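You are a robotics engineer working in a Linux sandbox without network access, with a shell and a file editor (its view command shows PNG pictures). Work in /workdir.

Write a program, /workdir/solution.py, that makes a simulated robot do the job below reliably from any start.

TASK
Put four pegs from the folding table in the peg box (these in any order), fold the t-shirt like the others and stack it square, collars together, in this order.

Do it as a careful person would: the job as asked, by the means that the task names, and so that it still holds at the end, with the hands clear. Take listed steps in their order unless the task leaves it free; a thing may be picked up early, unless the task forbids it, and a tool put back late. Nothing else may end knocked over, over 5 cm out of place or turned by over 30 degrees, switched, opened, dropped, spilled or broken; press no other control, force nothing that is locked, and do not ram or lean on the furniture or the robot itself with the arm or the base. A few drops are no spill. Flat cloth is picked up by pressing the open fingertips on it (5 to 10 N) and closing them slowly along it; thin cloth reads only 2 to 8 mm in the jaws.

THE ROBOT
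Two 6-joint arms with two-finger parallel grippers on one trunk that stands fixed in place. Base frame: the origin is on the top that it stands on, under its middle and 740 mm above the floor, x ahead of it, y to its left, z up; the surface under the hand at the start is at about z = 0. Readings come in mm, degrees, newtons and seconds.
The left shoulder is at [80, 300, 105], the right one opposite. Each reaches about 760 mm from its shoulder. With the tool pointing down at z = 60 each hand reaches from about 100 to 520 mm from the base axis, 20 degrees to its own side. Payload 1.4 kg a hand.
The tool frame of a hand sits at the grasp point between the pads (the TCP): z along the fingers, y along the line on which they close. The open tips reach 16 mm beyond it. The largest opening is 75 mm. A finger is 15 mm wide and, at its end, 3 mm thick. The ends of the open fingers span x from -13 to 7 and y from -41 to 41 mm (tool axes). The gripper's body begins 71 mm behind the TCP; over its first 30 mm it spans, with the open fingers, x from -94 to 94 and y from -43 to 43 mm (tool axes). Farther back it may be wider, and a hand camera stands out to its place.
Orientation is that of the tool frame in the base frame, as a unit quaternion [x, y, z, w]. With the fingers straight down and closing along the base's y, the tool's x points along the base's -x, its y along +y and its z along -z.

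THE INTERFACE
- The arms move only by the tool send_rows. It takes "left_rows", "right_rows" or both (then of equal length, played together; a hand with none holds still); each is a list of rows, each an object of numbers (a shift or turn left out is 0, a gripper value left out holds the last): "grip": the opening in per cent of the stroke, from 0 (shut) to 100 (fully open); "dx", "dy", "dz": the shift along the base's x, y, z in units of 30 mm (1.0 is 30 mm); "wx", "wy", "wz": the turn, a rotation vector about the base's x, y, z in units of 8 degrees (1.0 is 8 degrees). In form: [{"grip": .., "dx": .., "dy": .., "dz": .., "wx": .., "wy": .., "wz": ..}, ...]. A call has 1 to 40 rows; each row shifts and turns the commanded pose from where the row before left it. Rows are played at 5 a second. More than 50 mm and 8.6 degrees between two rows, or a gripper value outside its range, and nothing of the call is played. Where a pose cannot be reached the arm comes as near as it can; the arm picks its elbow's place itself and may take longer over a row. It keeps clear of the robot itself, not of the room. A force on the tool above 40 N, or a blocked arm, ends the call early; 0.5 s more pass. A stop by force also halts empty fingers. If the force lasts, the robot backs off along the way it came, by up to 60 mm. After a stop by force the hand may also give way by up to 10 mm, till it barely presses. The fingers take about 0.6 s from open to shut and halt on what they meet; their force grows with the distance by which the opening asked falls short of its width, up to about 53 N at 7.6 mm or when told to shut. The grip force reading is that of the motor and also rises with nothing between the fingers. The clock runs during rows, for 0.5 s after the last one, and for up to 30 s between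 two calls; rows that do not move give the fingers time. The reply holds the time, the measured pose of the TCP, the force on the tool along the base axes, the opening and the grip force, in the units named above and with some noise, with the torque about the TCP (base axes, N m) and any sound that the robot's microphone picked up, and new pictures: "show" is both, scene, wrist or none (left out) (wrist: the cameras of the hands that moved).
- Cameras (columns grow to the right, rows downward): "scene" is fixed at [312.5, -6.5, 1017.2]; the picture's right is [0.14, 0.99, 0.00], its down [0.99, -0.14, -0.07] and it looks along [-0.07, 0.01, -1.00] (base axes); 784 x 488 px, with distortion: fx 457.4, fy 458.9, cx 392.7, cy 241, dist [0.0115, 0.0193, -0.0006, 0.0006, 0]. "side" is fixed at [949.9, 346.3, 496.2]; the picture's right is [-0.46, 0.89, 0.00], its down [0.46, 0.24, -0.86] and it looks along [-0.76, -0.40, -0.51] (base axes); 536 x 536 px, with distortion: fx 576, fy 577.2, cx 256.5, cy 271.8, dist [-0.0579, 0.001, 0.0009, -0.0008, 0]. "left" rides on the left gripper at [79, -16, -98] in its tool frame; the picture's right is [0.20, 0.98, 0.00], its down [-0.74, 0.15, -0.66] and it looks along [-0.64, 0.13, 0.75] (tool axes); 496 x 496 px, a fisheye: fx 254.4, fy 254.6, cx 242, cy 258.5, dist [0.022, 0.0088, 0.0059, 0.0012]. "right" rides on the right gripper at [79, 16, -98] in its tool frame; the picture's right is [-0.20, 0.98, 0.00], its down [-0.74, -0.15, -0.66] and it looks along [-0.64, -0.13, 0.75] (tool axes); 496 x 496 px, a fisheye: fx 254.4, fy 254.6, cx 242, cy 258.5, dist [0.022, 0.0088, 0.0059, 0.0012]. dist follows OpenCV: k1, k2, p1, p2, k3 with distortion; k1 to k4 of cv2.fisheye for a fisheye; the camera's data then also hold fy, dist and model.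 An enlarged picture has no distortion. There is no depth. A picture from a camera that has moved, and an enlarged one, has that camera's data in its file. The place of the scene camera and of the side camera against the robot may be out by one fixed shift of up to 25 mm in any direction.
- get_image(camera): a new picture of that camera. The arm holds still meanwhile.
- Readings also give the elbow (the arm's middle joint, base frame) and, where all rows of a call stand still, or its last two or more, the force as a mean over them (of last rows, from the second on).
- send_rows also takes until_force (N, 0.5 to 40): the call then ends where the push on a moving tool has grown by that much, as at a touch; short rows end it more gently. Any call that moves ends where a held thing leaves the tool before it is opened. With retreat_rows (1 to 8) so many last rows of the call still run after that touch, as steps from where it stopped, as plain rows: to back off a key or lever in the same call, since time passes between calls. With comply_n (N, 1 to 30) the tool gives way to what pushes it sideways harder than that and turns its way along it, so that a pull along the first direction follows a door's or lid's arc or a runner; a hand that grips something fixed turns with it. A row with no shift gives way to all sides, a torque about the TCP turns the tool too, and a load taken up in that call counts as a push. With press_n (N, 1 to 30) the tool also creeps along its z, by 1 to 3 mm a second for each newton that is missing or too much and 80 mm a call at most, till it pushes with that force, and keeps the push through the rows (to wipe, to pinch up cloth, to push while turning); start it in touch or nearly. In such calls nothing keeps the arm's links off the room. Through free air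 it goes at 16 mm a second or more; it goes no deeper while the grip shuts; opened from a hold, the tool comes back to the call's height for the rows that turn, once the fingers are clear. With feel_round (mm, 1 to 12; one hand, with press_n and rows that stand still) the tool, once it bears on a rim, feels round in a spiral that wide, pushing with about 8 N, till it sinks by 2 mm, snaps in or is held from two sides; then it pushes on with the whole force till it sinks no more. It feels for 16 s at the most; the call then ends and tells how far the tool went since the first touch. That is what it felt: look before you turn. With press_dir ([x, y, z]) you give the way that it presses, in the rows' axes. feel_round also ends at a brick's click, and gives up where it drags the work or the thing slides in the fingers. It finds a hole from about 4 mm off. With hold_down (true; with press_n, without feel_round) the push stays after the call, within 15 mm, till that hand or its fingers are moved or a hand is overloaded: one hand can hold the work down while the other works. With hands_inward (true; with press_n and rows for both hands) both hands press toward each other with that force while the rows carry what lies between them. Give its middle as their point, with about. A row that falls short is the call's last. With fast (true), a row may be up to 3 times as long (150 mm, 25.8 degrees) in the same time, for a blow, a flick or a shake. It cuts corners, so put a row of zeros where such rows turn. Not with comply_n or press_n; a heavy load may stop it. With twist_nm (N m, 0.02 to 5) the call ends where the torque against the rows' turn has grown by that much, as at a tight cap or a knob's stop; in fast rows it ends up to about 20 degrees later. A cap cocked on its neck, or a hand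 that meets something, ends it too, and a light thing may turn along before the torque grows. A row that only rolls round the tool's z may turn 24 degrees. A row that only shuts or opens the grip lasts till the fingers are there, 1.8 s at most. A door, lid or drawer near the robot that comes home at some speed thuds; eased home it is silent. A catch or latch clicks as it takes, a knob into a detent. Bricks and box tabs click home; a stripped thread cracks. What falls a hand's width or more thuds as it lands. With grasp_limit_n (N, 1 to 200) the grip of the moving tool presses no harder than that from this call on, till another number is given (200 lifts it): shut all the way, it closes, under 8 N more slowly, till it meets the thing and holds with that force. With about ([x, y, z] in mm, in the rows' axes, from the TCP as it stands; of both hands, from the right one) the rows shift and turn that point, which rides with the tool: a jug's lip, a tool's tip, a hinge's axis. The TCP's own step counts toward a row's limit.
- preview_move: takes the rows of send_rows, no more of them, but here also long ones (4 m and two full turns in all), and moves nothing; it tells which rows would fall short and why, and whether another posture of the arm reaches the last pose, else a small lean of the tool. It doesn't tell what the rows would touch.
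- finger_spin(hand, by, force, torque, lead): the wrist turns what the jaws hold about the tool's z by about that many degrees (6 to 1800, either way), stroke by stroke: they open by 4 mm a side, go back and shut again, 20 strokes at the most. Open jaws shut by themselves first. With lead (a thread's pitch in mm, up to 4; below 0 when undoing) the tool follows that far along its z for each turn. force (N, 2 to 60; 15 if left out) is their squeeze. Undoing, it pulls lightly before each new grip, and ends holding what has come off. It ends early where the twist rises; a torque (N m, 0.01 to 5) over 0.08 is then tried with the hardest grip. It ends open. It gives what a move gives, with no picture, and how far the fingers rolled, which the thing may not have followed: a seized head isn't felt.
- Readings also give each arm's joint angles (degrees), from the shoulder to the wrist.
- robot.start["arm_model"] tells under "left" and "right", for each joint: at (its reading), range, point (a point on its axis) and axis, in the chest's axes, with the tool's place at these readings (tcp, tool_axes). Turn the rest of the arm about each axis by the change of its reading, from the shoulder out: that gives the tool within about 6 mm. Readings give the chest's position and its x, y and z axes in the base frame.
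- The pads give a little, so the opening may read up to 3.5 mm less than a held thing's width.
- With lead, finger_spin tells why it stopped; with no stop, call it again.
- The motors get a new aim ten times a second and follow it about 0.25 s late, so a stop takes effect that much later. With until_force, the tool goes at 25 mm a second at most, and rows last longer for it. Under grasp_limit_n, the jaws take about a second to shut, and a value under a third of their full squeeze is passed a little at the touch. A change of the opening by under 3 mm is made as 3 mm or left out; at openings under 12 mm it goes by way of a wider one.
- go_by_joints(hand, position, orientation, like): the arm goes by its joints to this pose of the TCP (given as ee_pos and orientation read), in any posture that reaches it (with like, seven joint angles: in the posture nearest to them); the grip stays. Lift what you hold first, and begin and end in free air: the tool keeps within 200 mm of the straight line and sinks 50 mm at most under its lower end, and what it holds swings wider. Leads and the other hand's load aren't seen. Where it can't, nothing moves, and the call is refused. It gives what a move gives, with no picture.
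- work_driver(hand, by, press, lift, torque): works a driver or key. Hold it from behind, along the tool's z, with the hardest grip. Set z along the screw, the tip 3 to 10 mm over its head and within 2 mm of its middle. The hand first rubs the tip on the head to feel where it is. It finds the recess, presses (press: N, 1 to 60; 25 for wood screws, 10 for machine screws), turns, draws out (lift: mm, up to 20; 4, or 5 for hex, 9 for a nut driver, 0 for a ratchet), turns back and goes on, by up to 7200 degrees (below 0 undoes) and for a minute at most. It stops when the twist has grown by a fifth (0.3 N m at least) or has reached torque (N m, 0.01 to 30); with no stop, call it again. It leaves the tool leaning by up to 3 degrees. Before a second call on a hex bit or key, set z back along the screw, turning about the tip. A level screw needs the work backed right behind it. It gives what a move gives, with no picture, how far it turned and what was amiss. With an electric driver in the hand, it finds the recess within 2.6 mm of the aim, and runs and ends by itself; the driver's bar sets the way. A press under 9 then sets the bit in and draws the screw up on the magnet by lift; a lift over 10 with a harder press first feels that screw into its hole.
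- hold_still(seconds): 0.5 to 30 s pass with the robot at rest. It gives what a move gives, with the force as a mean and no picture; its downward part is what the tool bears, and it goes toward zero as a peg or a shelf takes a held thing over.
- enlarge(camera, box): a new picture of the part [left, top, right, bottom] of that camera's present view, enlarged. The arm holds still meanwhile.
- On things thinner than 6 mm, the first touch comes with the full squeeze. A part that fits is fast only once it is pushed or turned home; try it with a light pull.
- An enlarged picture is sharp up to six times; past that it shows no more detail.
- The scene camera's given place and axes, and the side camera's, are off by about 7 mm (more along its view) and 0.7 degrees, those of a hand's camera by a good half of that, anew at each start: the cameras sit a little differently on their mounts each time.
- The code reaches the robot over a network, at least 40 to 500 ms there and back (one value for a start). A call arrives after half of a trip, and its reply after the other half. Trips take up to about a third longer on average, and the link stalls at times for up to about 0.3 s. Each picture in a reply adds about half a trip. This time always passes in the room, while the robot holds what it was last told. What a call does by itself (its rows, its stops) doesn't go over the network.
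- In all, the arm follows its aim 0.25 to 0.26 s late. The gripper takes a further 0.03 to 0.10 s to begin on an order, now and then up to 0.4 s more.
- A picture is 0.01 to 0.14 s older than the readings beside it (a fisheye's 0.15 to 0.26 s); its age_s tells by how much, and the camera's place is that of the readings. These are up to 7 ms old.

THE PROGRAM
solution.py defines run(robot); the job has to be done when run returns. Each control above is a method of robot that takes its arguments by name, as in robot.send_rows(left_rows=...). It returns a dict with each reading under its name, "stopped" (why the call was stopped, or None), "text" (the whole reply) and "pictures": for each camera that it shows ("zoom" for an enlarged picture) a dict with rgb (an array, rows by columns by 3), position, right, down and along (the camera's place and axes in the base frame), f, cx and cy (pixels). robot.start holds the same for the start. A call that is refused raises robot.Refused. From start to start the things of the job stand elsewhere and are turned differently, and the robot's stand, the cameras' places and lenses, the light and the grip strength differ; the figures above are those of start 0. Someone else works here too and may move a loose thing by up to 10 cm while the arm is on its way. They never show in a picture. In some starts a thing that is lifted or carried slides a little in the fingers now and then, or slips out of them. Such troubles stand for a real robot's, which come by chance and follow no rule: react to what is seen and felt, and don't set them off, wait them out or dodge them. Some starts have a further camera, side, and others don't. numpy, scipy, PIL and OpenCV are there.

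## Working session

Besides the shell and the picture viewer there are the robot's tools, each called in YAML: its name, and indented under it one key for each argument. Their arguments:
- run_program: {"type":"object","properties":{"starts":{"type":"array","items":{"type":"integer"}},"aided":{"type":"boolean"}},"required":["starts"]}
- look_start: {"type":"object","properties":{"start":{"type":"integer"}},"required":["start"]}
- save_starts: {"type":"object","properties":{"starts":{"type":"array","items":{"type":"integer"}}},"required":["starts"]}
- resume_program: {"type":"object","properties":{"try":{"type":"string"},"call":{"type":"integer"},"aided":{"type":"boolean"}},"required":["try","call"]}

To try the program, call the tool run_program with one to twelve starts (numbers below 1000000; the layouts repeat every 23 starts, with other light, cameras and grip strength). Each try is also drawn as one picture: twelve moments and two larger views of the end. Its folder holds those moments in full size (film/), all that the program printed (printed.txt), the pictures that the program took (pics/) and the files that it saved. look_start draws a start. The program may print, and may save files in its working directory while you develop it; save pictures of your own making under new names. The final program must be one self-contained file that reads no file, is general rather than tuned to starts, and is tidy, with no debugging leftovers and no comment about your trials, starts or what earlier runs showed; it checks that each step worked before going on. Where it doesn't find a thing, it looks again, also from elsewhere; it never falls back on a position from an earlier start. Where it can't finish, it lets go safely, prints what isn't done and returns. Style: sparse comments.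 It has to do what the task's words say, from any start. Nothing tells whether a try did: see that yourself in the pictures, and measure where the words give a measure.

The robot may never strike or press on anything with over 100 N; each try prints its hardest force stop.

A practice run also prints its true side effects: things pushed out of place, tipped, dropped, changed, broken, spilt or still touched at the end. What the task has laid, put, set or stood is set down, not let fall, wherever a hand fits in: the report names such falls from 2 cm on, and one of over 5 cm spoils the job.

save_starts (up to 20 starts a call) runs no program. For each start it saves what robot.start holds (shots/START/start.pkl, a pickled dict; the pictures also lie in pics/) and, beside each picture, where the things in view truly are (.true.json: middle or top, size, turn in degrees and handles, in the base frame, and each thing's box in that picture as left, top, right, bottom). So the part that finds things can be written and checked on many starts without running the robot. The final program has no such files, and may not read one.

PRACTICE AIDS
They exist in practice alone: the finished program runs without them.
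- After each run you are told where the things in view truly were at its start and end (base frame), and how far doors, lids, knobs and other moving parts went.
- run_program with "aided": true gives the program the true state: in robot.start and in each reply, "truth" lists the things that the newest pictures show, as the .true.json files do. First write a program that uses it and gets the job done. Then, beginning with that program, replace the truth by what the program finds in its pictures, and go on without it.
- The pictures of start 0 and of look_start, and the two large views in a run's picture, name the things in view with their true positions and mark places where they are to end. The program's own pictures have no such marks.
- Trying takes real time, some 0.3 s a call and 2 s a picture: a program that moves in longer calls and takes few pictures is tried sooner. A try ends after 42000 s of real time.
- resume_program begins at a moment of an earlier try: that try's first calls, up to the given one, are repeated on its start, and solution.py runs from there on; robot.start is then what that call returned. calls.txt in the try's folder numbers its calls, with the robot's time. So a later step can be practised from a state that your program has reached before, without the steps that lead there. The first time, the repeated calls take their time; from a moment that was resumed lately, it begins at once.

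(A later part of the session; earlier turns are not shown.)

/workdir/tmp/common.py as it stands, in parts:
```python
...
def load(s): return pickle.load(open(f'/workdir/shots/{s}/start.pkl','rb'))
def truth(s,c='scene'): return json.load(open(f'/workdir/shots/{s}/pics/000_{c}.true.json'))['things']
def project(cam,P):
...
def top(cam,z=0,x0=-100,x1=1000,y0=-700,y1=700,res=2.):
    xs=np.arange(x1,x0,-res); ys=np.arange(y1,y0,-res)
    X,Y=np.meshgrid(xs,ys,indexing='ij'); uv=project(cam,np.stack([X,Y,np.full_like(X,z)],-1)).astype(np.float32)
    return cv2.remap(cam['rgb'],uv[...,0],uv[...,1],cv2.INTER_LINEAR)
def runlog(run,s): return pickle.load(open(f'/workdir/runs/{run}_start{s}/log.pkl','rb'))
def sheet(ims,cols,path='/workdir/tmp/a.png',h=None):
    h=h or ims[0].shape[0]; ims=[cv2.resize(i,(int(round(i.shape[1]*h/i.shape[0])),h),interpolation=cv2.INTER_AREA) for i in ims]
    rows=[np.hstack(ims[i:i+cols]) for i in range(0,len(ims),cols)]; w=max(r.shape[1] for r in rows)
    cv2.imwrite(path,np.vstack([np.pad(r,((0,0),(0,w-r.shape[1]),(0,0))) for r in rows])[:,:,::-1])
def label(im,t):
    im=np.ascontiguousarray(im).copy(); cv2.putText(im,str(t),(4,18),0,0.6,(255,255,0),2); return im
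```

```bash
cd /workdir && cat src/exp3.py tmp/common.py tmp/cal1.py
```

```text
IDS={312.5:0,305.8:1,92.1:2,434.4:3,260.2:4,280.7:5,669.4:6,313.1:7,536.9:8,352.0:9,417.7:10,213.4:11,231.3:12,559.8:13,514.7:14,160.7:15,290.1:16,532.1:17,312.2:18,100.9:19,52.2:20,249.0:21,2.0:22}
ORDER=[0,2,3,5,6,7,9,13,14,16,21,11]
def park(h): return waypoint((130,620*SIDE[h]),230,80*SIDE[h])
def side(h): return waypoint((290,430*SIDE[h]),190,20*SIDE[h])
class X:
    def __init__(s,robot):
        s.A=Arms(robot); s.T={}; s.see(robot.start)
        s.id=IDS[round(float(robot.start['pictures']['scene']['position'][0]),1)]; k=s.k=ORDER.index(s.id)
        s.opening=(35,55)[k%2]; s.mode=('pos','press')[k//2%2]; s.tangent=k%3!=0; s.shake=k//4>0; s.far=k%4 in (0,3)
        note('variant',s.opening,s.mode,'tangent',s.tangent,'shake',s.shake,'far',s.far)
        s.pegs=[t for t in robot.start['truth'] if t['name']=='peg']
    def see(s,r):
        for t in r.get('truth') or []:
            s.T[t['name']]=t
            if t['name']=='blue t-shirt': note('    shirt',np.array(t['own_corners']).astype(int).tolist(),t['neck'],t['lies_open'])
        return r
    def own(s): return np.array(s.T['blue t-shirt']['own_corners'])
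    def mid(s): return np.array(s.T['blue t-shirt']['centre'])
    def do_pegs(s):
        A=s.A; box=s.T['peg box']; bc=np.array(box['centre'][:2]); by=box['yaw']
        A.move({h:A.here(h,170) for h in HANDS}); A.move({h:side(h) for h in HANDS},speed=400)
        for i,p in enumerate(s.pegs):
            c=np.array(p['centre'][:2]); h=min(HANDS,key=lambda h:max(dist(c,base(h)),dist(bc,base(h))-40))
            yaw=yaw_across(h,c,p['yaw']+90); w=fitted(h,waypoint(c,19,yaw))
            if w is None: note('no reach'); continue
            A.move({h:[A.here(h,170),waypoint(c,150,yaw)]},speed=400,grips={h:40},rest=1)
            A.move({h:[np.r_[c,60,w[3:]],w]},speed=150,rest=1)
            A.jaws({h:[25,0,0,0]})
            lat,z=[(-20,27),(20,27),(-7,37),(7,37)][i]; q=bc+way(by+90)*lat; y2=yaw_across(h,q,by+90); v=A.within(h,waypoint(q,z,y2))
            A.move({h:[np.r_[c,150,w[3:]],waypoint(q,150,y2),np.r_[q,75,v[3:]]]},rest=1)
            A.move({h:v},speed=100,rest=1); A.jaws({h:[24,24]})
            A.move({h:[A.here(h,160),side(h)]},speed=400)
        h='left' if bc[1]>60 else 'right'; goal=np.array([48,128*SIDE[h]]); turn=-wrap(by,180); best=None
        for a,r in ((0,66),(90,46),(180,66),(270,46)):
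            p0=bc+way(by+a)*r; p1=goal+way(by+a+turn)*r
            for flip in (-180,0,180):
                y0=yaw_across(h,p0,by+a)+flip; w0=fitted(h,waypoint(p0,41,y0)); w1=fitted(h,waypoint(p1,41,y0+turn))
                if w0 is None or w1 is None or abs(wrap(y0+turn))>100: continue
                cost=np.hypot(*w0[4:])+np.hypot(*w1[4:])-0.1*p1[0]+0.1*abs(y0+turn)
                if best is None or cost<best[0]: best=(cost,w0,w1)
        _,w0,w1=best
        A.move({h:[np.r_[w0[:2],150,w0[3:]],np.r_[w0[:2],75,w0[3:]]]},grips={h:32},rest=1); A.move({h:w0},speed=100,rest=1); A.jaws({h:[18,0,0,0]})
        pre=w1+[110,0,0,0,0,0]
        A.move({h:[pre,w1]},speed=150,rest=1); A.jaws({h:[28,28]}); A.move({h:[A.here(h,100),A.here(h,150,(100,0,0))]})
        s.see(A.move({g:side(g) for g in HANDS},show='scene'))
    def pinch(s,targets,hold=None):
        A=s.A; W={}
        for h,(p,out) in targets.items():
            W[h]=A.within(h,waypoint(p,10,yaw_across(h,p,out+(90 if s.tangent else 0))))
        A.move({h:[A.here(h,max(A.aim[h][2],140)),np.r_[w[:2],140,w[3:]],np.r_[w[:2],75,w[3:]]] for h,w in W.items()},speed=450,grips={h:s.opening for h in W},rest=1,show='wrist')
        o=[s.opening-9,s.opening*0.5,14,0,0] 
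        if s.mode=='pos':
            A.move({h:np.r_[w[:2],6,w[3:]] for h,w in W.items()},speed=130,rest=1)
            A.jaws({h:o for h in W},show='wrist')
        else:
            A.move({h:np.r_[w[:2],20,w[3:]] for h,w in W.items()},speed=130)
            try: A.jaws({h:[np.nan,np.nan]+o for h in W},press_n=7,show='wrist')
            except A.robot.Refused as e:
                note('refused',e)
                for h in W: A.jaws({h:[np.nan,np.nan]+o},press_n=7,show='wrist')
        A.move({h:A.here(h,90) for h in W})
        ok={h:A.width(h)>0.8 for h in W}; note('pinch',ok); return ok
    def grab(s,which,inset=18):
        A=s.A; todo=dict(which)
        for k in range(3):
            tg={}
            for h,i in todo.items():
                c=s.own()[i][:2]; out=unit(c-s.mid()[:2]); tg[h]=(c-out*(inset+14*k),heading(out))
            ok=s.pinch(tg); todo={h:i for h,i in todo.items() if not ok[h]}
            if not todo: return
            s.see(A.move({h:A.here(h,150) for h in todo},show='both'))
        raise RuntimeError('no grip')
    def jolt(s,hands):
        A=s.A
        A.move({h:[A.here(h,shift=(0,0,d)) for d in (-110,0,-110,0)] for h in hands},speed=700,rest=2)
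    def body(s):
        A=s.A; s.do_pegs()
        yc=-170 if s.T['folded yellow t-shirt']['centre'][1]<300 and s.T['folded yellow t-shirt']['centre'][0]<600 else (-60 if s.T['folded yellow t-shirt']['centre'][0]<600 else 0)
        c=s.own()[3]; h='left' if c[1]>yc else 'right'; o=OTHER[h]; g=SIDE[h]
        s.grab({h:3},12)
        top=np.array([330,yc-60*g]); yaw=radial(h,top)
        watch=waypoint((300,yc-400*g),330,80*g,50*way(80*g))
        A.move({h:[A.here(h,330),waypoint(top,640,yaw)],o:[A.here(o),watch]},speed=400,rest=2)
        if s.shake: s.jolt([h])
        s.see(A.move({g_:A.here(g_) for g_ in HANDS},show='both')); A.call('get_image',camera='side')
        own=s.own(); tail=int(np.argmin(own[:,2])); L=A.pos(h)[2]-own[tail,2]; note('tail',tail,'L',L)
        end=top+[0,250*g]
        s.see(A.move({h:[waypoint(top,min(L+5,660),yaw),waypoint(end,L-220,radial(h,end))]},rest=1,show='both'))
        s.grab({o:tail})
        D=L-70
        A.move({k:[waypoint(A.aim[k],max(A.aim[k][2],300),A.aim[k][3]),waypoint((350,yc+SIDE[k]*D/2),470,radial(k,(350,yc+SIDE[k]*D/2)))] for k in HANDS},speed=300,rest=1)
        for _ in range(3):
            s.see(A.move({k:A.here(k,shift=(0,SIDE[k]*14,0)) for k in HANDS},show='scene'))
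        if s.shake: s.jolt(HANDS)
        A.call('get_image',camera='side')
        own=s.own(); low=own[:,2].min(); z=470-low; D=dist(A.pos('left'),A.pos('right')); note('hang',z,'D',D)
        x0,x1=(500,220) if s.far else (280,520)
        P=lambda k,x,z,D=D: waypoint((x,yc+SIDE[k]*D/2),z,0)
        s.see(A.move({k:[P(k,x0,z+20),P(k,x0,z),P(k,x1,max(z-250,130))] for k in HANDS},speed=250,rest=1,show='scene')); A.call('get_image',camera='side')
        A.jaws({o:[40,40,40]})
        s.see(A.move({o:[A.here(o,260,(0,-g*60,0))]},speed=300,show='scene'))
        s.grab({o:2})
        A.move({k:[waypoint(A.aim[k],max(A.aim[k][2],250),A.aim[k][3]),P(k,350,500,380)] for k in HANDS},speed=300,rest=1)
        try: A.move({k:A.here(k,shift=(0,SIDE[k]*70,0)) for k in HANDS},speed=100,until_force=14)
        except A.robot.Refused as e: note('refused',e)
        if s.shake: s.jolt(HANDS)
        s.see(A.move({k:A.here(k) for k in HANDS},show='both')); A.call('get_image',camera='side')
        own=s.own(); z=500-own[:,2].min(); D=dist(A.pos('left'),A.pos('right')); note('hang',z,'D',D)
        x0,x1=(580,140) if s.far else (275,630)
        s.see(A.move({k:[P(k,x0,z+20,D),P(k,x0,z-15,D),P(k,x1-np.sign(x1-x0)*40,50,D),P(k,x1,24,D)] for k in HANDS},speed=250,rest=1,show='scene'))
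        A.jaws({k:[35,35,35] for k in HANDS})
        A.move({k:[A.here(k,170),park(k)] for k in HANDS},speed=450,rest=1)
        r=s.see(A.call('get_image',camera='scene')); A.call('get_image',camera='side')
        cam=r['pictures']['scene']; d=s.mid()-cam['position']; zz=d@cam['along']; u=cam['cx']+cam['f']*(d@cam['right'])/zz; v=cam['cy']+cam['f']*(d@cam['down'])/zz; e=330*cam['f']/zz
        A.call('enlarge',camera='scene',box=[int(max(0,u-e)),int(max(0,v-e)),int(min(783,u+e)),int(min(487,v+e))])
        d=np.array(s.T['blue t-shirt']['neck'])-cam['position']; zz=d@cam['along']; u=cam['cx']+cam['f']*(d@cam['right'])/zz; v=cam['cy']+cam['f']*(d@cam['down'])/zz; e=100*cam['f']/zz
        A.call('enlarge',camera='scene',box=[int(max(0,u-e)),int(max(0,v-e)),int(min(783,u+e)),int(min(487,v+e))])
def run(robot):
    try: X(robot).body()
    except Exception as e:
        import traceback; note(traceback.format_exc()); print(repr(e)[:100])
    finally: dump(robot)
import pickle,cv2,numpy as np,json
def load(s): return pickle.load(open(f'/workdir/shots/{s}/start.pkl','rb'))
def truth(s,c='scene'): return json.load(open(f'/workdir/shots/{s}/pics/000_{c}.true.json'))['things']
def project(cam,P):
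    P=np.asarray(P,float); d=P-np.asarray(cam['position'])
    x=d@np.asarray(cam['right']); y=d@np.asarray(cam['down']); z=d@np.asarray(cam['along'])
    k=cam.get('dist'); fy=cam.get('fy',cam['f'])
    if cam.get('model')=='fisheye':
        r=np.hypot(x,y)+1e-9; t=np.arctan2(r,z); t2=t*t
        s=t*(1+t2*(k[0]+t2*(k[1]+t2*(k[2]+t2*k[3]))))/r; a=x*s; b=y*s
    else:
        z=np.maximum(z,1e-3); a=x/z; b=y/z
        if k is not None:
            r2=np.minimum(a*a+b*b,2); g=1+r2*(k[0]+r2*(k[1]+r2*k[4]))
            a,b=a*g+2*k[2]*a*b+k[3]*(r2+2*a*a), b*g+k[2]*(r2+2*b*b)+2*k[3]*a*b
    return np.stack([cam['f']*a+cam['cx'],fy*b+cam['cy']],-1)
def top(cam,z=0,x0=-100,x1=1000,y0=-700,y1=700,res=2.):
    xs=np.arange(x1,x0,-res); ys=np.arange(y1,y0,-res)
    X,Y=np.meshgrid(xs,ys,indexing='ij'); uv=project(cam,np.stack([X,Y,np.full_like(X,z)],-1)).astype(np.float32)
    return cv2.remap(cam['rgb'],uv[...,0],uv[...,1],cv2.INTER_LINEAR)
def runlog(run,s): return pickle.load(open(f'/workdir/runs/{run}_start{s}/log.pkl','rb'))
def sheet(ims,cols,path='/workdir/tmp/a.png',h=None):
    h=h or ims[0].shape[0]; ims=[cv2.resize(i,(int(round(i.shape[1]*h/i.shape[0])),h),interpolation=cv2.INTER_AREA) for i in ims]
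    rows=[np.hstack(ims[i:i+cols]) for i in range(0,len(ims),cols)]; w=max(r.shape[1] for r in rows)
    cv2.imwrite(path,np.vstack([np.pad(r,((0,0),(0,w-r.shape[1]),(0,0))) for r in rows])[:,:,::-1])
def label(im,t):
    im=np.ascontiguousarray(im).copy(); cv2.putText(im,str(t),(4,18),0,0.6,(255,255,0),2); return im
import sys; sys.path.insert(0,'tmp'); sys.path.insert(0,'src')
from common import *
from kin import *
exec(open('src/kin.py').read())
def rays(cam,uv):
    uv=np.asarray(uv,float); a=(uv[:,0]-cam['cx'])/cam['f']; b=(uv[:,1]-cam['cy'])/cam.get('fy',cam['f']); k=cam.get('dist')
    if cam.get('model')=='fisheye':
        r=np.hypot(a,b)+1e-9; t=r.copy()
        for _ in range(8): t2=t*t; t=r/(1+t2*(k[0]+t2*(k[1]+t2*(k[2]+t2*k[3]))))
        v=np.stack([a/r*np.sin(t),b/r*np.sin(t),np.cos(t)],1)
    else:
        if k is not None:
            ab=cv2.undistortPoints(np.stack([a,b],1)[:,None],np.eye(3),np.array(k,float))[:,0]; a,b=ab.T
        v=np.stack([a,b,np.ones_like(a)],1); v/=np.linalg.norm(v,axis=1)[:,None]
    return v
def axes(cam): return np.stack([cam['right'],cam['down'],cam['along']],1)
def flat(im):
    g=np.log(im.astype(np.float32).sum(2)+20); return cv2.GaussianBlur(g,(0,0),0.8)-cv2.GaussianBlur(g,(0,0),5)
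X0,X1,Y0,Y1,RES=-100,1000,-700,700,2.
def toxy(rc): return np.stack([X1-rc[:,0]*RES,Y1-rc[:,1]*RES],1)
def wood(im):
    f=cv2.GaussianBlur(im,(0,0),2).astype(np.float32)+3; r,g,b=f[...,0],f[...,1],f[...,2]
    return ((r/g>1.12)&(r/g<2.0)&(g/b>1.05)&(r>30))
def register(cam,M,Mw,verbose=False):
    cam=dict(cam); p0=np.array(cam['position']); R0=axes(cam)
    x=np.zeros(6)
    for it,S in enumerate((30,6,3)):
        im=top(cam); F=flat(im); ok=wood(im)
        xs=np.arange(X1,X0,-RES); ys=np.arange(Y1,Y0,-RES)
        near=np.hypot(xs[:,None]-cam['position'][0],ys[None]-cam['position'][1])<1.4*cam['position'][2]
        ok&=near; ok=cv2.erode(ok.astype(np.uint8),np.ones((5,5)))>0; F=F*ok
        A=[];B=[];W=[]; n=20
        for r in range(n+S,F.shape[0]-n-S,14):
            for c in range(n+S,F.shape[1]-n-S,14):
                if ok[r-n:r+n,c-n:c+n].mean()<0.7 or Mw[r-n:r+n,c-n:c+n].mean()<0.6: continue
                s=cv2.matchTemplate(M[r-n-S:r+n+S,c-n-S:c+n+S],F[r-n:r+n,c-n:c+n],cv2.TM_CCOEFF_NORMED)
                i,j=np.unravel_index(s.argmax(),s.shape)
                if s[i,j]<0.45 or not(0<i<2*S and 0<j<2*S): continue
                H=-np.array([[s[i+1,j]+s[i-1,j]-2*s[i,j],(s[i+1,j+1]+s[i-1,j-1]-s[i+1,j-1]-s[i-1,j+1])/4],[0,s[i,j+1]+s[i,j-1]-2*s[i,j]]]); H[1,0]=H[0,1]
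                if np.linalg.det(H)<=0: continue
                d=np.linalg.solve(H,[(s[i+1,j]-s[i-1,j])/2,(s[i,j+1]-s[i,j-1])/2])
                if np.abs(d).max()>1.5: continue
                A.append((r,c));B.append((r+i-S+d[0],c+j-S+d[1]));W.append(np.linalg.cholesky(H/np.trace(H)).T)
        if len(A)<8: return None
        A=toxy(np.array(A));B=toxy(np.array(B));W=np.array(W)
        v=(np.c_[A,np.zeros(len(A))]-cam['position'])@axes(cam)
        def res(x):
            R=Rot.from_rotvec(x[3:],degrees=True).as_matrix()@R0; p=p0+x[:3]; d=v@R.T
            return np.r_[np.einsum('nij,nj->ni',W,(p[:2]-d[:,:2]*p[2]/d[:,2:]-B)).ravel(),x[:3]/30,x[3:]/5]
        if it==0: x[:2]=np.median(B-A,0)
        for fs in ((10,3) if it==0 else (1.,)): x=optimize.least_squares(res,x,loss='cauchy',f_scale=fs).x
        R=Rot.from_rotvec(x[3:],degrees=True).as_matrix()@R0
        cam.update(position=p0+x[:3],right=R[:,0],down=R[:,1],along=R[:,2])
    e=np.abs(res(x)[:-6]); return x,len(A),np.median(e)
if __name__=='__main__':
  out={}
  for s in map(int,sys.argv[1:]):
    start,log=pickle.load(open(f'runs/004_start{s}/log.pkl','rb'))
    sc=[r for n,t,c,r in log if t=='park' and r.get('pictures')][0]['pictures']['scene']
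    im=top(sc); Mw=cv2.erode(wood(im).astype(np.uint8),np.ones((5,5)))>0; M=flat(im)*Mw
    print('start',s)
    for n,t,c,r in log:
        for h in HANDS:
            if t in('cal','hover') and h in (r.get('pictures') or {}):
                cam=r['pictures'][h]; o=register(cam,M,Mw)
                p=np.array(r[h+'_ee_pos'])
                if o is None: print(h,t,p,'fail'); continue
                x,k,e=o; dR=Rot.from_rotvec(x[3:],degrees=True).as_matrix(); tcp=cam['position']+x[:3]+dR@(p-cam['position'])
                R=Rot.from_quat(r[h+'_orientation']).as_matrix()
                out.setdefault(s,[]).append((h,t,p,R,tcp,dR,k,e,r[h+'_joint angles']))
                print(h[0],t[0],p.round().astype(int),'dtcp',(tcp-p).round(1),'drot',x[3:].round(1),'tool',(R.T@x[3:]).round(1),k,round(e,2))
  pickle.dump(out,open('tmp/cal1.pkl','wb'))
```

```bash
cd /workdir && cut -c1-170 runs/005_start0/log.txt | sed -n '36,140p' | grep -v "shirt" ; python3 - <<'E'
import sys; sys.path.insert(0,'tmp')
from common import *
for s in range(23):
    T={}
    for c in ('scene','side','left','right'):
        try:
            for t in truth(s,c): T.setdefault(t['name'],t)
        except Exception as e: pass
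    g=lambda n:(np.round(T[n]['centre'][:2]).astype(int).tolist(),round(T[n].get('yaw',0))) if n in T else None
    print(s,'pile',g('folded yellow t-shirt'),'box',g('peg box'),'shirt',g('blue t-shirt'))
E
```

```text
  #34 t=82.5 +16s send_rows 14 r[50, -72, 48] w4.2 F[3, 4, 5]
  #35 t=84.0 +6s send_rows 2 r[49, -74, 46] w28.1 F[1, 2, 1]
  #36 t=85.8 +5s send_rows 5 r[146, -81, 151] w28.1 F[-3, -4, -4]
  #37 t=88.2 +10s send_rows 8 l[291, 431, 191] w23.9 F[0, 0, -1] r[291, -430, 191] w28.1 F[-5, 3, -5]
  #38 t=90.7 +36s send_rows 6 l[299, 226, 76] w35.0 F[1, 0, 0]
  #39 t=92.5 +105s send_rows 4 l[298, 226, 17] w34.9 F[2, 1, 9]
  #40 t=99.3 +442s send_rows 5 l[300, 220, 17] w3.2 F[0, 0, 8]
  #41 t=101.2 +109s send_rows 2 l[298, 225, 87] w2.4 F[0, 0, -1]
pinch {'left': True}
  #42 t=104.8 +120s send_rows 14 l[332, -123, 633] w2.2 F[-1, 3, -5] r[300, -459, 331] w28.1 F[1, 0, 0]
  #43 t=105.9 +27s send_rows 1 l[332, -122, 633] w2.2 F[0, 2, -3] r[300, -459, 331] w28.1 F[1, 1, 0]
  #44 t=None +19s get_image side 
tail 1 L 489.4
  #45 t=110.5 +109s send_rows 14 l[330, 128, 267] w2.2 F[-4, 3, -8]
  #46 t=113.8 +129s send_rows 10 r[343, -103, 79] w35.1 F[2, 0, 0]
  #47 t=115.6 +79s send_rows 4 r[344, -102, 22] w35.1 F[4, 2, 10]
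  #48 t=122.7 +479s send_rows 5 r[344, -100, 22] w7.4 F[-1, -1, 7]
  #49 t=124.1 +84s send_rows 2 r[344, -101, 88] w7.1 F[-2, -1, -2]
pinch {'right': True}
  #50 t=126.9 +127s send_rows 10 l[348, 140, 469] w2.2 F[0, -3, 0] r[350, -259, 468] w7.1 F[0, 3, 3]
  #51 t=127.9 +47s send_rows 1 l[348, 146, 468] w2.2 F[-1, -5, -2] r[350, -265, 469] w7.1 F[-1, 5, -3]
  #52 t=129.2 +64s send_rows 1 l[348, 154, 471] w2.2 F[-1, -7, -1] r[347, -272, 470] w7.0 F[2, 8, 6]
  #53 t=130.5 +58s send_rows 1 l[346, 161, 473] w2.2 F[1, -10, 4] r[344, -277, 470] w7.1 F[-1, 10, -7]
  #54 t=None +22s get_image side 
hang 199.0 D 438.4
  #55 t=134.8 +164s send_rows 14 l[225, 142, 132] w2.2 F[2, -4, 2] r[222, -265, 132] w6.9 F[2, 4, 1]
  #56 t=None +18s get_image side 
  #57 t=137.1 +54s send_rows 3 r[221, -273, 131] w39.9 F[0, 1, 0]
  #58 t=138.7 +39s send_rows 4 r[220, -338, 260] w39.9 F[-1, 2, -5]
  #59 t=141.1 +53s send_rows 6 r[152, -208, 77] w34.9 F[0, -2, 1]
  #60 t=142.9 +45s send_rows 4 r[152, -208, 19] w34.6 F[-2, -1, 19]
  #61 t=145.7 +94s send_rows 5 r[154, -203, 19] w2.2 F[0, -2, 15]
  #62 t=147.1 +50s send_rows 2 r[149, -207, 91] w2.2 F[2, 1, 0]
pinch {'right': True}
  #63 t=150.2 +108s send_rows 11 l[349, 130, 496] w2.2 F[-1, 0, -4] r[348, -248, 497] w2.1 F[-1, -2, -7]
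  #64 t=153.8 +124s send_rows 4 l[348, 194, 499] w2.2 F[0, -3, -4] r[346, -309, 500] w2.1 F[0, 3, -3]
  #65 t=154.9 +50s send_rows 1 l[348, 194, 499] w2.2 F[-1, -3, -2] r[346, -309, 500] w2.1 F[0, 3, -2]
  #66 t=None +37s get_image side 
hang 308.0 D 503.8
  #67 t=160.1 +190s send_rows 19 l[185, 182, 52] w2.2 F[3, -3, 2] r[214, -305, 71] w2.1 F[2, 2, 0] right hand out of reach, approached as far as the arm can: row 17 (row 
  #68 t=161.9 +58s send_rows 3 l[181, 188, 50] w35.1 F[0, -1, 0] r[213, -308, 71] w35.1 F[1, 2, 1]
  #69 t=164.6 +8s send_rows 9 l[124, 629, 229] w35.1 F[1, 5, 4] r[129, -625, 230] w35.1 F[-1, 4, -4]
  #70 t=None +2s get_image scene 
  #71 t=None +2s get_image side 
  #72 t=None +2s enlarge scene  1.64 times; it has an f, cx and cy of its own
  #73 t=None +2s enlarge scene  5.51 times; it has an f, cx and cy of its own
0 pile ([452, 347], 84) box ([347, -200], 114) shirt ([329, 135], 0)
1 pile ([358, 371], 69) box ([407, -224], 155) shirt ([443, 140], 0)
2 pile ([491, 451], 87) box ([157, -148], 161) shirt ([387, 179], 0)
3 pile ([361, 296], 74) box ([529, -313], 118) shirt ([323, 28], 0)
4 pile ([681, -121], -20) box ([248, 8], 121) shirt ([465, -107], 0)
5 pile ([424, 407], 108) box ([544, -144], 160) shirt ([414, 150], 0)
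6 pile ([395, 228], 97) box ([330, -231], -18) shirt ([365, -1], 0)
7 pile ([416, 447], 90) box ([325, -224], -10) shirt ([358, 107], 0)
8 pile ([710, -77], -30) box ([182, 40], 23) shirt ([489, -122], 0)
9 pile ([408, 436], 102) box ([507, -87], 109) shirt ([333, 111], 0)
10 pile ([706, -101], -12) box ([266, 156], 75) shirt ([452, -53], 0)
11 pile ([691, -65], -14) box ([275, -20], 93) shirt ([458, -80], 0)
12 pile ([460, 422], 92) box ([518, -111], 93) shirt ([464, 139], 0)
13 pile ([367, 257], 86) box ([453, -420], 73) shirt ([420, -86], 0)
14 pile ([387, 453], 106) box ([519, -107], -68) shirt ([372, 74], 0)
15 pile ([430, 443], 105) box ([269, -238], -51) shirt ([380, 209], 0)
16 pile ([429, 423], 96) box ([457, -190], 34) shirt ([456, 170], 0)
17 pile ([442, 410], 111) box ([296, -199], 104) shirt ([430, 157], 0)
18 pile ([314, 374], 92) box ([398, -243], 11) shirt ([267, 164], 0)
19 pile ([720, -133], 11) box ([147, 118], -162) shirt ([460, -86], 0)
20 pile ([363, 375], 79) box ([385, -177], -160) shirt ([264, 95], 0)
21 pile ([469, 274], 111) box ([464, -279], -151) shirt ([418, 51], 0)
22 pile ([681, -71], 29) box ([352, 116], 68) shirt ([447, -51], 0)
```

```bash
cd /workdir && cat src/exp2.py | sed -n 1,80p; python3 - <<'E'
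import sys; sys.path.insert(0,'tmp')
from common import *
st,log=runlog('004',2)
for i,(n,t,c,r) in enumerate(log):
    print(i,n,t,list((r.get('pictures') or {}).keys()),r.get('left_ee_pos'),r.get('right_ee_pos'))
E
```

```text
import pickle
class Arms:
    def __init__(s, robot):
        s.robot=robot; s.last=robot.start; s.log=[]; s.cmd={}; s.state={}
        for h in HANDS:
            p,R=s.pose(h); s.cmd[h]=(p,R); s.state[h]=np.array([*p,0,0.])
    def pose(s,h):
        return np.array(s.last[h+'_ee_pos']),Rot.from_quat(s.last[h+'_orientation']).as_matrix()
    def call(s,name,tag='',**kw):
        t=time.time(); r=getattr(s.robot,name)(**kw)
        if 'time' in r: s.last=r
        notes=[l for l in r['text'].split('\n') if not l.startswith(('left_','right_','chest','time','left joints','right joints'))]
        print(f"{time.time()%10000:.0f} +{time.time()-t:.0f} {name} {tag} t={r.get('time')}",notes,flush=True)
        s.log.append((name,tag,dict(s.cmd),r))
        return r
    def move(s,tag='',speed=200,grip=None,hold=0,**kw):
        paths={}
        for h in HANDS:
            if h in kw:
                w=np.atleast_2d(np.array(kw.pop(h),float)); paths[h]=np.vstack([s.state[h],w])
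        n=max(len(p) for p in paths.values())
        rows={h:[] for h in paths}
        for i in range(n-1):
            k=int(np.ceil(max(max(dist(P[i,:3],P[i+1,:3])/(speed/5),np.abs(P[i+1,3:]-P[i,3:]).max()/7) for P in paths.values())))
            for j in range(1,max(k,1)+1):
                steps={}
                for h,P in paths.items():
                    v=P[i]+(P[i+1]-P[i])*j/max(k,1)
                    t=least_lean(h,v[:3],v[3],v[4])
                    if t is None: print('unreachable',h,v); t=v[4]
                    R=attitude(h,v[:3],v[3],t); p0,R0=s.cmd[h]
                    steps[h]=(v[:3]-p0,Rot.from_matrix(R@R0.T).as_rotvec(degrees=True)); s.cmd[h]=(v[:3],R)
                m=int(np.ceil(max(max(np.linalg.norm(d)/49,np.linalg.norm(w)/8.5,1e-6) for d,w in steps.values())))
                for h,(d,w) in steps.items():
                    d=d/30/m; w=w/8/m
                    rows[h]+=[dict(dx=d[0],dy=d[1],dz=d[2],wx=w[0],wy=w[1],wz=w[2]) for _ in range(m)]
        for h,P in paths.items():
            s.state[h]=P[-1].copy(); rows[h]+=[{'dz':0.} for _ in range(hold)]
            if grip is not None: rows[h][0]['grip']=grip
        N=len(next(iter(rows.values()))); show=kw.pop('show',None)
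        for a in range(0,N,40):
            if a+40>=N and show: kw['show']=show
            r=s.call('send_rows',tag,**{h+'_rows':[{k:float(v) for k,v in x.items()} for x in rows[h][a:a+40]] for h in rows},**kw)
            if r['stopped']:
                for h in paths:
                    p=s.pose(h)[0]; s.cmd[h]=(at(s.cmd[h][0],p[2]),s.cmd[h][1]); s.state[h][2]=p[2]
                break
        for h in paths:
            p,R=s.pose(h); print('    ',h,p,'err',(p-s.cmd[h][0]).round(1),Rot.from_matrix(R@s.cmd[h][1].T).as_rotvec(degrees=True).round(1),'F',s.last[h+'_ft_force'],'w',s.last[h+'_width'])
        return r
def run(robot):
    A=Arms(robot); T=robot.start['truth']
    try: body(A,T)
    finally: pickle.dump((robot.start,A.log),open('log.pkl','wb'))
def body(A,T):
    park={h:[130,620*SIDE[h],230,80*SIDE[h],20] for h in HANDS}
    A.move('up',left=[*A.state['left'][:2],200,0,15],right=[*A.state['right'][:2],200,0,15])
    A.move('park',speed=245,**park,hold=1,show='scene')
    shirt=[t for t in T if 'blue' in t['name']][0]; c=np.array(shirt['centre'][:2])
    def free(p):
        return all(dist(p,t['centre'][:2])>({'peg':85,'peg box':150}.get(t['name'],190)) for t in T if 'centre' in t)
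    for h in HANDS:
        s=SIDE[h]
        for x,y,z,yaw,lean in [(350,250,190,0,15),(230,100,150,-50,0),(420,120,150,30,0),(560,60,170,-30,30),(330,-120,170,-100,30),(300,200,380,-20,55)]:
            A.move('cal',speed=245,**{h:[x,y*s,z,yaw*s,lean]},hold=1,show='both')
        n=0
        for x,y in [(200,0),(480,230),(250,200),(500,-100),(350,60),(200,-100),(560,0),(350,-100),(400,230),(200,120)]:
            p=np.array([x,y*s])
            if not free(p) or n>=2: continue
            n+=1; yaw=heading(p-base(h))+(0,80*s)[n-1]; lean=least_lean(h,at(p,10),yaw)
            A.move('hover',speed=245,**{h:[[*p,180,yaw,lean],[*p,45,yaw,lean]]},grip=0,hold=1,show='wrist')
            A.move('touch',speed=25,**{h:[*p,-5,yaw,lean]},until_force=5,show='both')
            A.move('off',speed=245,**{h:[*p,180,yaw,lean]},grip=100)
        A.move('park',speed=245,**{h:park[h]})
    h='left' if c[1]>0 else 'right'; yaw=heading(c-base(h)); lean=least_lean(h,at(c,20),yaw)
    A.move('over',speed=245,**{h:[*c,180,yaw,lean]})
    A.move('down',speed=150,**{h:[*c,60,yaw,lean]})
    A.move('shut',**{h:[*c,60,yaw,lean]},grip=0,hold=3)
    A.move('lift',speed=245,**{h:[[*c,300,yaw,lean],[330,0,600,yaw,lean]]},hold=2,show='both')
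    A.call('get_image',camera='side')
0 send_rows up [] [396.4, 295.0, 197.4] [397.1, -296.3, 197.8]
1 send_rows park ['scene'] [128.7, 621.0, 228.8] [132.0, -620.1, 230.6]
2 send_rows cal ['scene', 'left'] [347.4, 250.4, 189.9] [132.1, -620.2, 230.7]
3 send_rows cal ['scene', 'left'] [231.4, 99.6, 148.4] [132.0, -620.3, 230.7]
4 send_rows cal ['scene', 'left'] [417.8, 121.2, 151.1] [132.0, -620.3, 230.7]
5 send_rows cal ['scene', 'left'] [558.6, 61.0, 173.4] [132.0, -620.4, 230.8]
6 send_rows cal ['scene', 'left'] [329.6, -120.5, 167.9] [131.9, -620.4, 230.8]
7 send_rows cal ['scene', 'left'] [302.8, 200.6, 378.8] [131.9, -620.4, 230.9]
8 send_rows hover ['left'] [199.2, 0.4, 47.7] [131.9, -620.5, 230.9]
9 send_rows touch ['scene', 'left'] [198.7, 1.3, 19.9] [132.2, -620.4, 231.0]
10 send_rows off [] [200.2, 0.6, 177.4] [132.2, -620.4, 231.0]
11 send_rows hover ['left'] [199.7, 119.9, 46.0] [132.2, -620.4, 231.0]
12 send_rows touch ['scene', 'left'] [198.3, 120.0, 17.5] [132.3, -620.4, 231.0]
13 send_rows off [] [200.7, 120.7, 178.1] [132.3, -620.4, 231.0]
14 send_rows park [] [131.9, 619.2, 229.2] [132.3, -620.4, 231.0]
15 send_rows cal ['scene', 'right'] [132.0, 619.4, 229.4] [352.1, -250.9, 192.3]
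16 send_rows cal ['scene', 'right'] [132.0, 619.4, 229.4] [232.4, -99.3, 151.8]
17 send_rows cal ['scene', 'right'] [132.0, 619.4, 229.5] [420.5, -122.6, 151.6]
18 send_rows cal ['scene', 'right'] [132.0, 619.5, 229.5] [560.4, -61.3, 173.4]
19 send_rows cal ['scene', 'right'] [131.9, 619.6, 229.5] [330.7, 118.8, 171.6]
20 send_rows cal ['scene', 'right'] [131.9, 619.6, 229.6] [301.3, -199.2, 381.3]
21 send_rows hover ['right'] [131.9, 619.7, 229.6] [198.8, 1.6, 48.8]
22 send_rows touch ['scene', 'right'] [132.2, 619.6, 229.7] [201.4, -0.2, 19.7]
23 send_rows off [] [132.2, 619.6, 229.7] [202.6, -1.8, 178.0]
24 send_rows hover ['right'] [132.2, 619.6, 229.7] [201.4, 100.6, 48.0]
25 send_rows touch ['scene', 'right'] [132.4, 619.6, 229.7] [201.6, 100.0, 47.0]
26 send_rows off [] [132.4, 619.5, 229.7] [201.5, 100.4, 177.2]
27 send_rows park [] [132.3, 619.6, 229.7] [172.4, -209.3, 198.5]
28 send_rows over [] [386.6, 176.6, 181.4] [172.5, -209.2, 198.6]
29 send_rows down [] [387.7, 179.3, 63.3] [172.5, -209.2, 198.6]
30 send_rows shut [] [387.2, 180.8, 61.3] [172.5, -209.2, 198.7]
31 send_rows lift ['scene', 'left'] [336.4, 0.8, 594.4] [172.6, -209.2, 198.7]
32 get_image  ['side'] None None
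```

```bash
cd /workdir && python3 - <<'E'
import sys; sys.path.insert(0,'tmp')
from common import *
ims=[label(load(s)['pictures']['scene']['rgb'],s) for s in range(16,40)]
sheet(ims,6,h=200)
E
```

```text
(no output)
```

View /workdir/tmp/a.png

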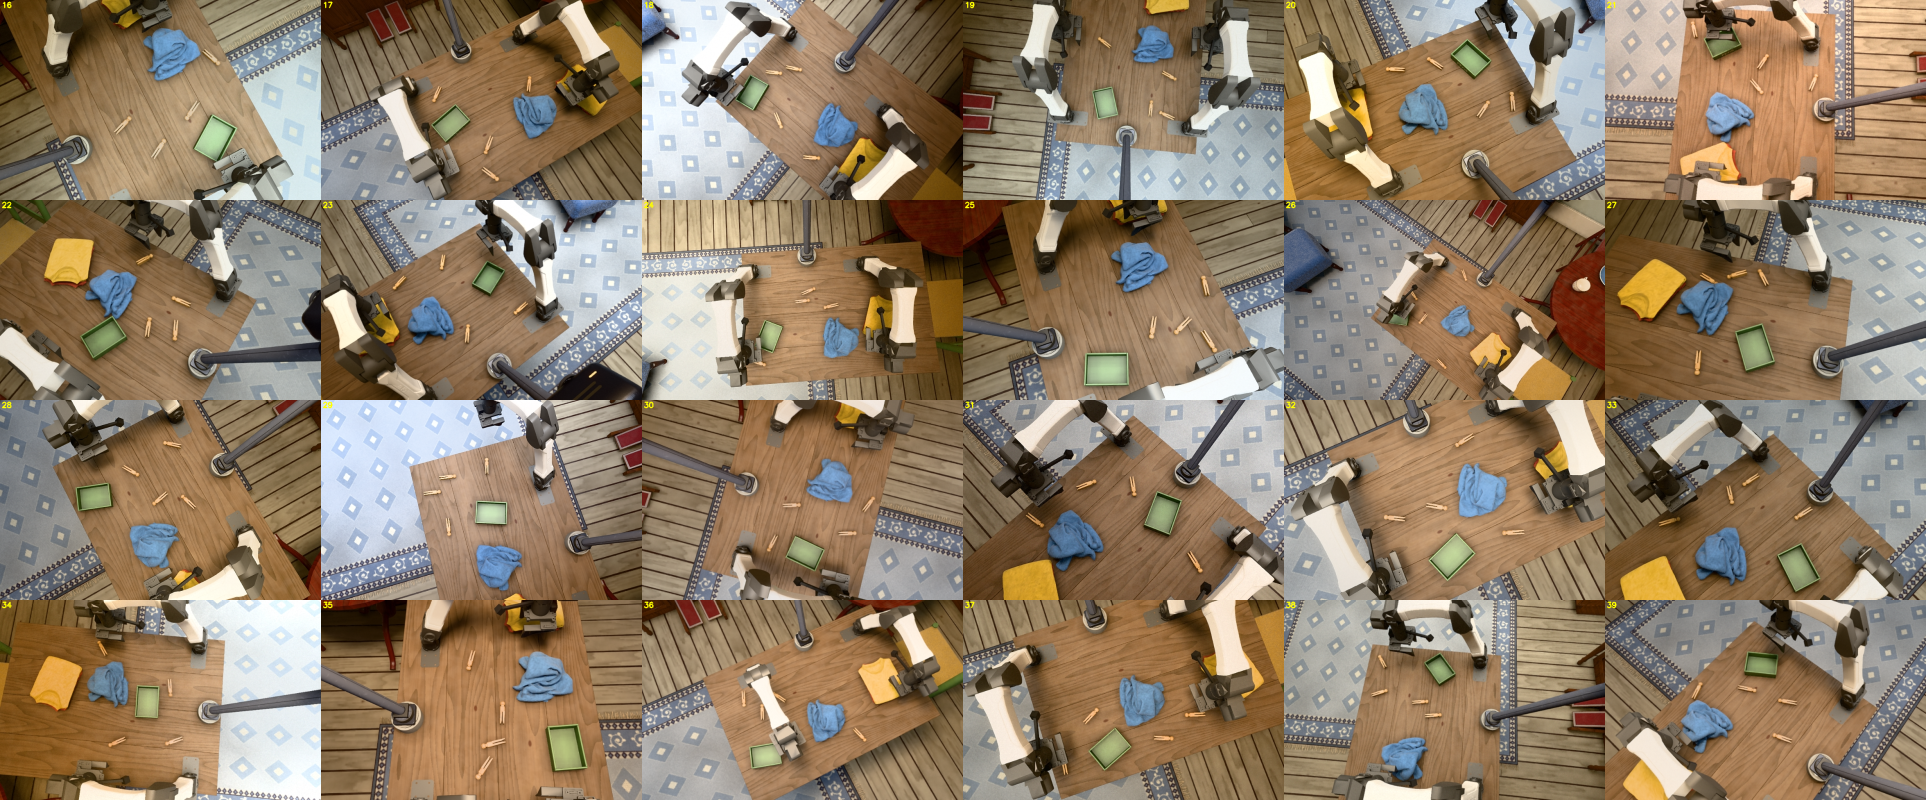

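```bash
cd /workdir && python3 - <<'E'
import sys; sys.path.insert(0,'tmp')
from common import *
out=[]
for s in range(40):
    cam=load(s)['pictures']['scene']
    X,Y=np.meshgrid(np.arange(130,620,10.),np.arange(-270,271,10.)); uv=project(cam,np.stack([X,Y,0*X],-1))
    ok=(uv[...,0]>0)&(uv[...,0]<783)&(uv[...,1]>0)&(uv[...,1]<487)
    out.append(f"{s}:{ok.mean():.2f}"+(f"(x{X[~ok].min():.0f}..{X[~ok].max():.0f},y{Y[~ok].min():.0f}..{Y[~ok].max():.0f})" if ok.mean()<1 else ''))
print(' '.join(out))
st,log=runlog('004',2)
ims=[top(log[1][3]['pictures']['scene'],0,-50,700,-400,500,1.5)]+[top(log[i][3]['pictures'][h],0,-50,700,-400,500,1.5) for i,h in((3,'left'),(15,'right'))]+[log[i][3]['pictures'][h]['rgb'] for i,h in((3,'left'),(15,'right'),(9,'left'))]
sheet(ims,3,h=500)
E
```

```text
0:1.00 1:1.00 2:1.00 3:1.00(x560..610,y260..270) 4:0.87(x130..610,y190..270) 5:1.00 6:1.00 7:1.00 8:0.80(x390..610,y-180..270) 9:1.00 10:0.84(x310..610,y10..270) 11:1.00 12:1.00 13:1.00 14:1.00 15:0.98(x130..260,y230..270) 16:1.00(x130..130,y-270..-270) 17:1.00 18:1.00(x600..610,y260..270) 19:1.00 20:1.00 21:1.00 22:0.99(x130..180,y240..270) 23:1.00 24:1.00 25:1.00(x130..180,y-270..-250) 26:1.00 27:0.87(x130..610,y150..270) 28:1.00 29:0.76(x130..610,y80..270) 30:1.00 31:0.87(x360..610,y20..270) 32:0.99(x590..610,y-270..-210) 33:0.83(x310..610,y0..270) 34:1.00 35:0.97(x130..610,y-270..-260) 36:1.00 37:1.00 38:1.00 39:1.00(x130..130,y270..270)
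```

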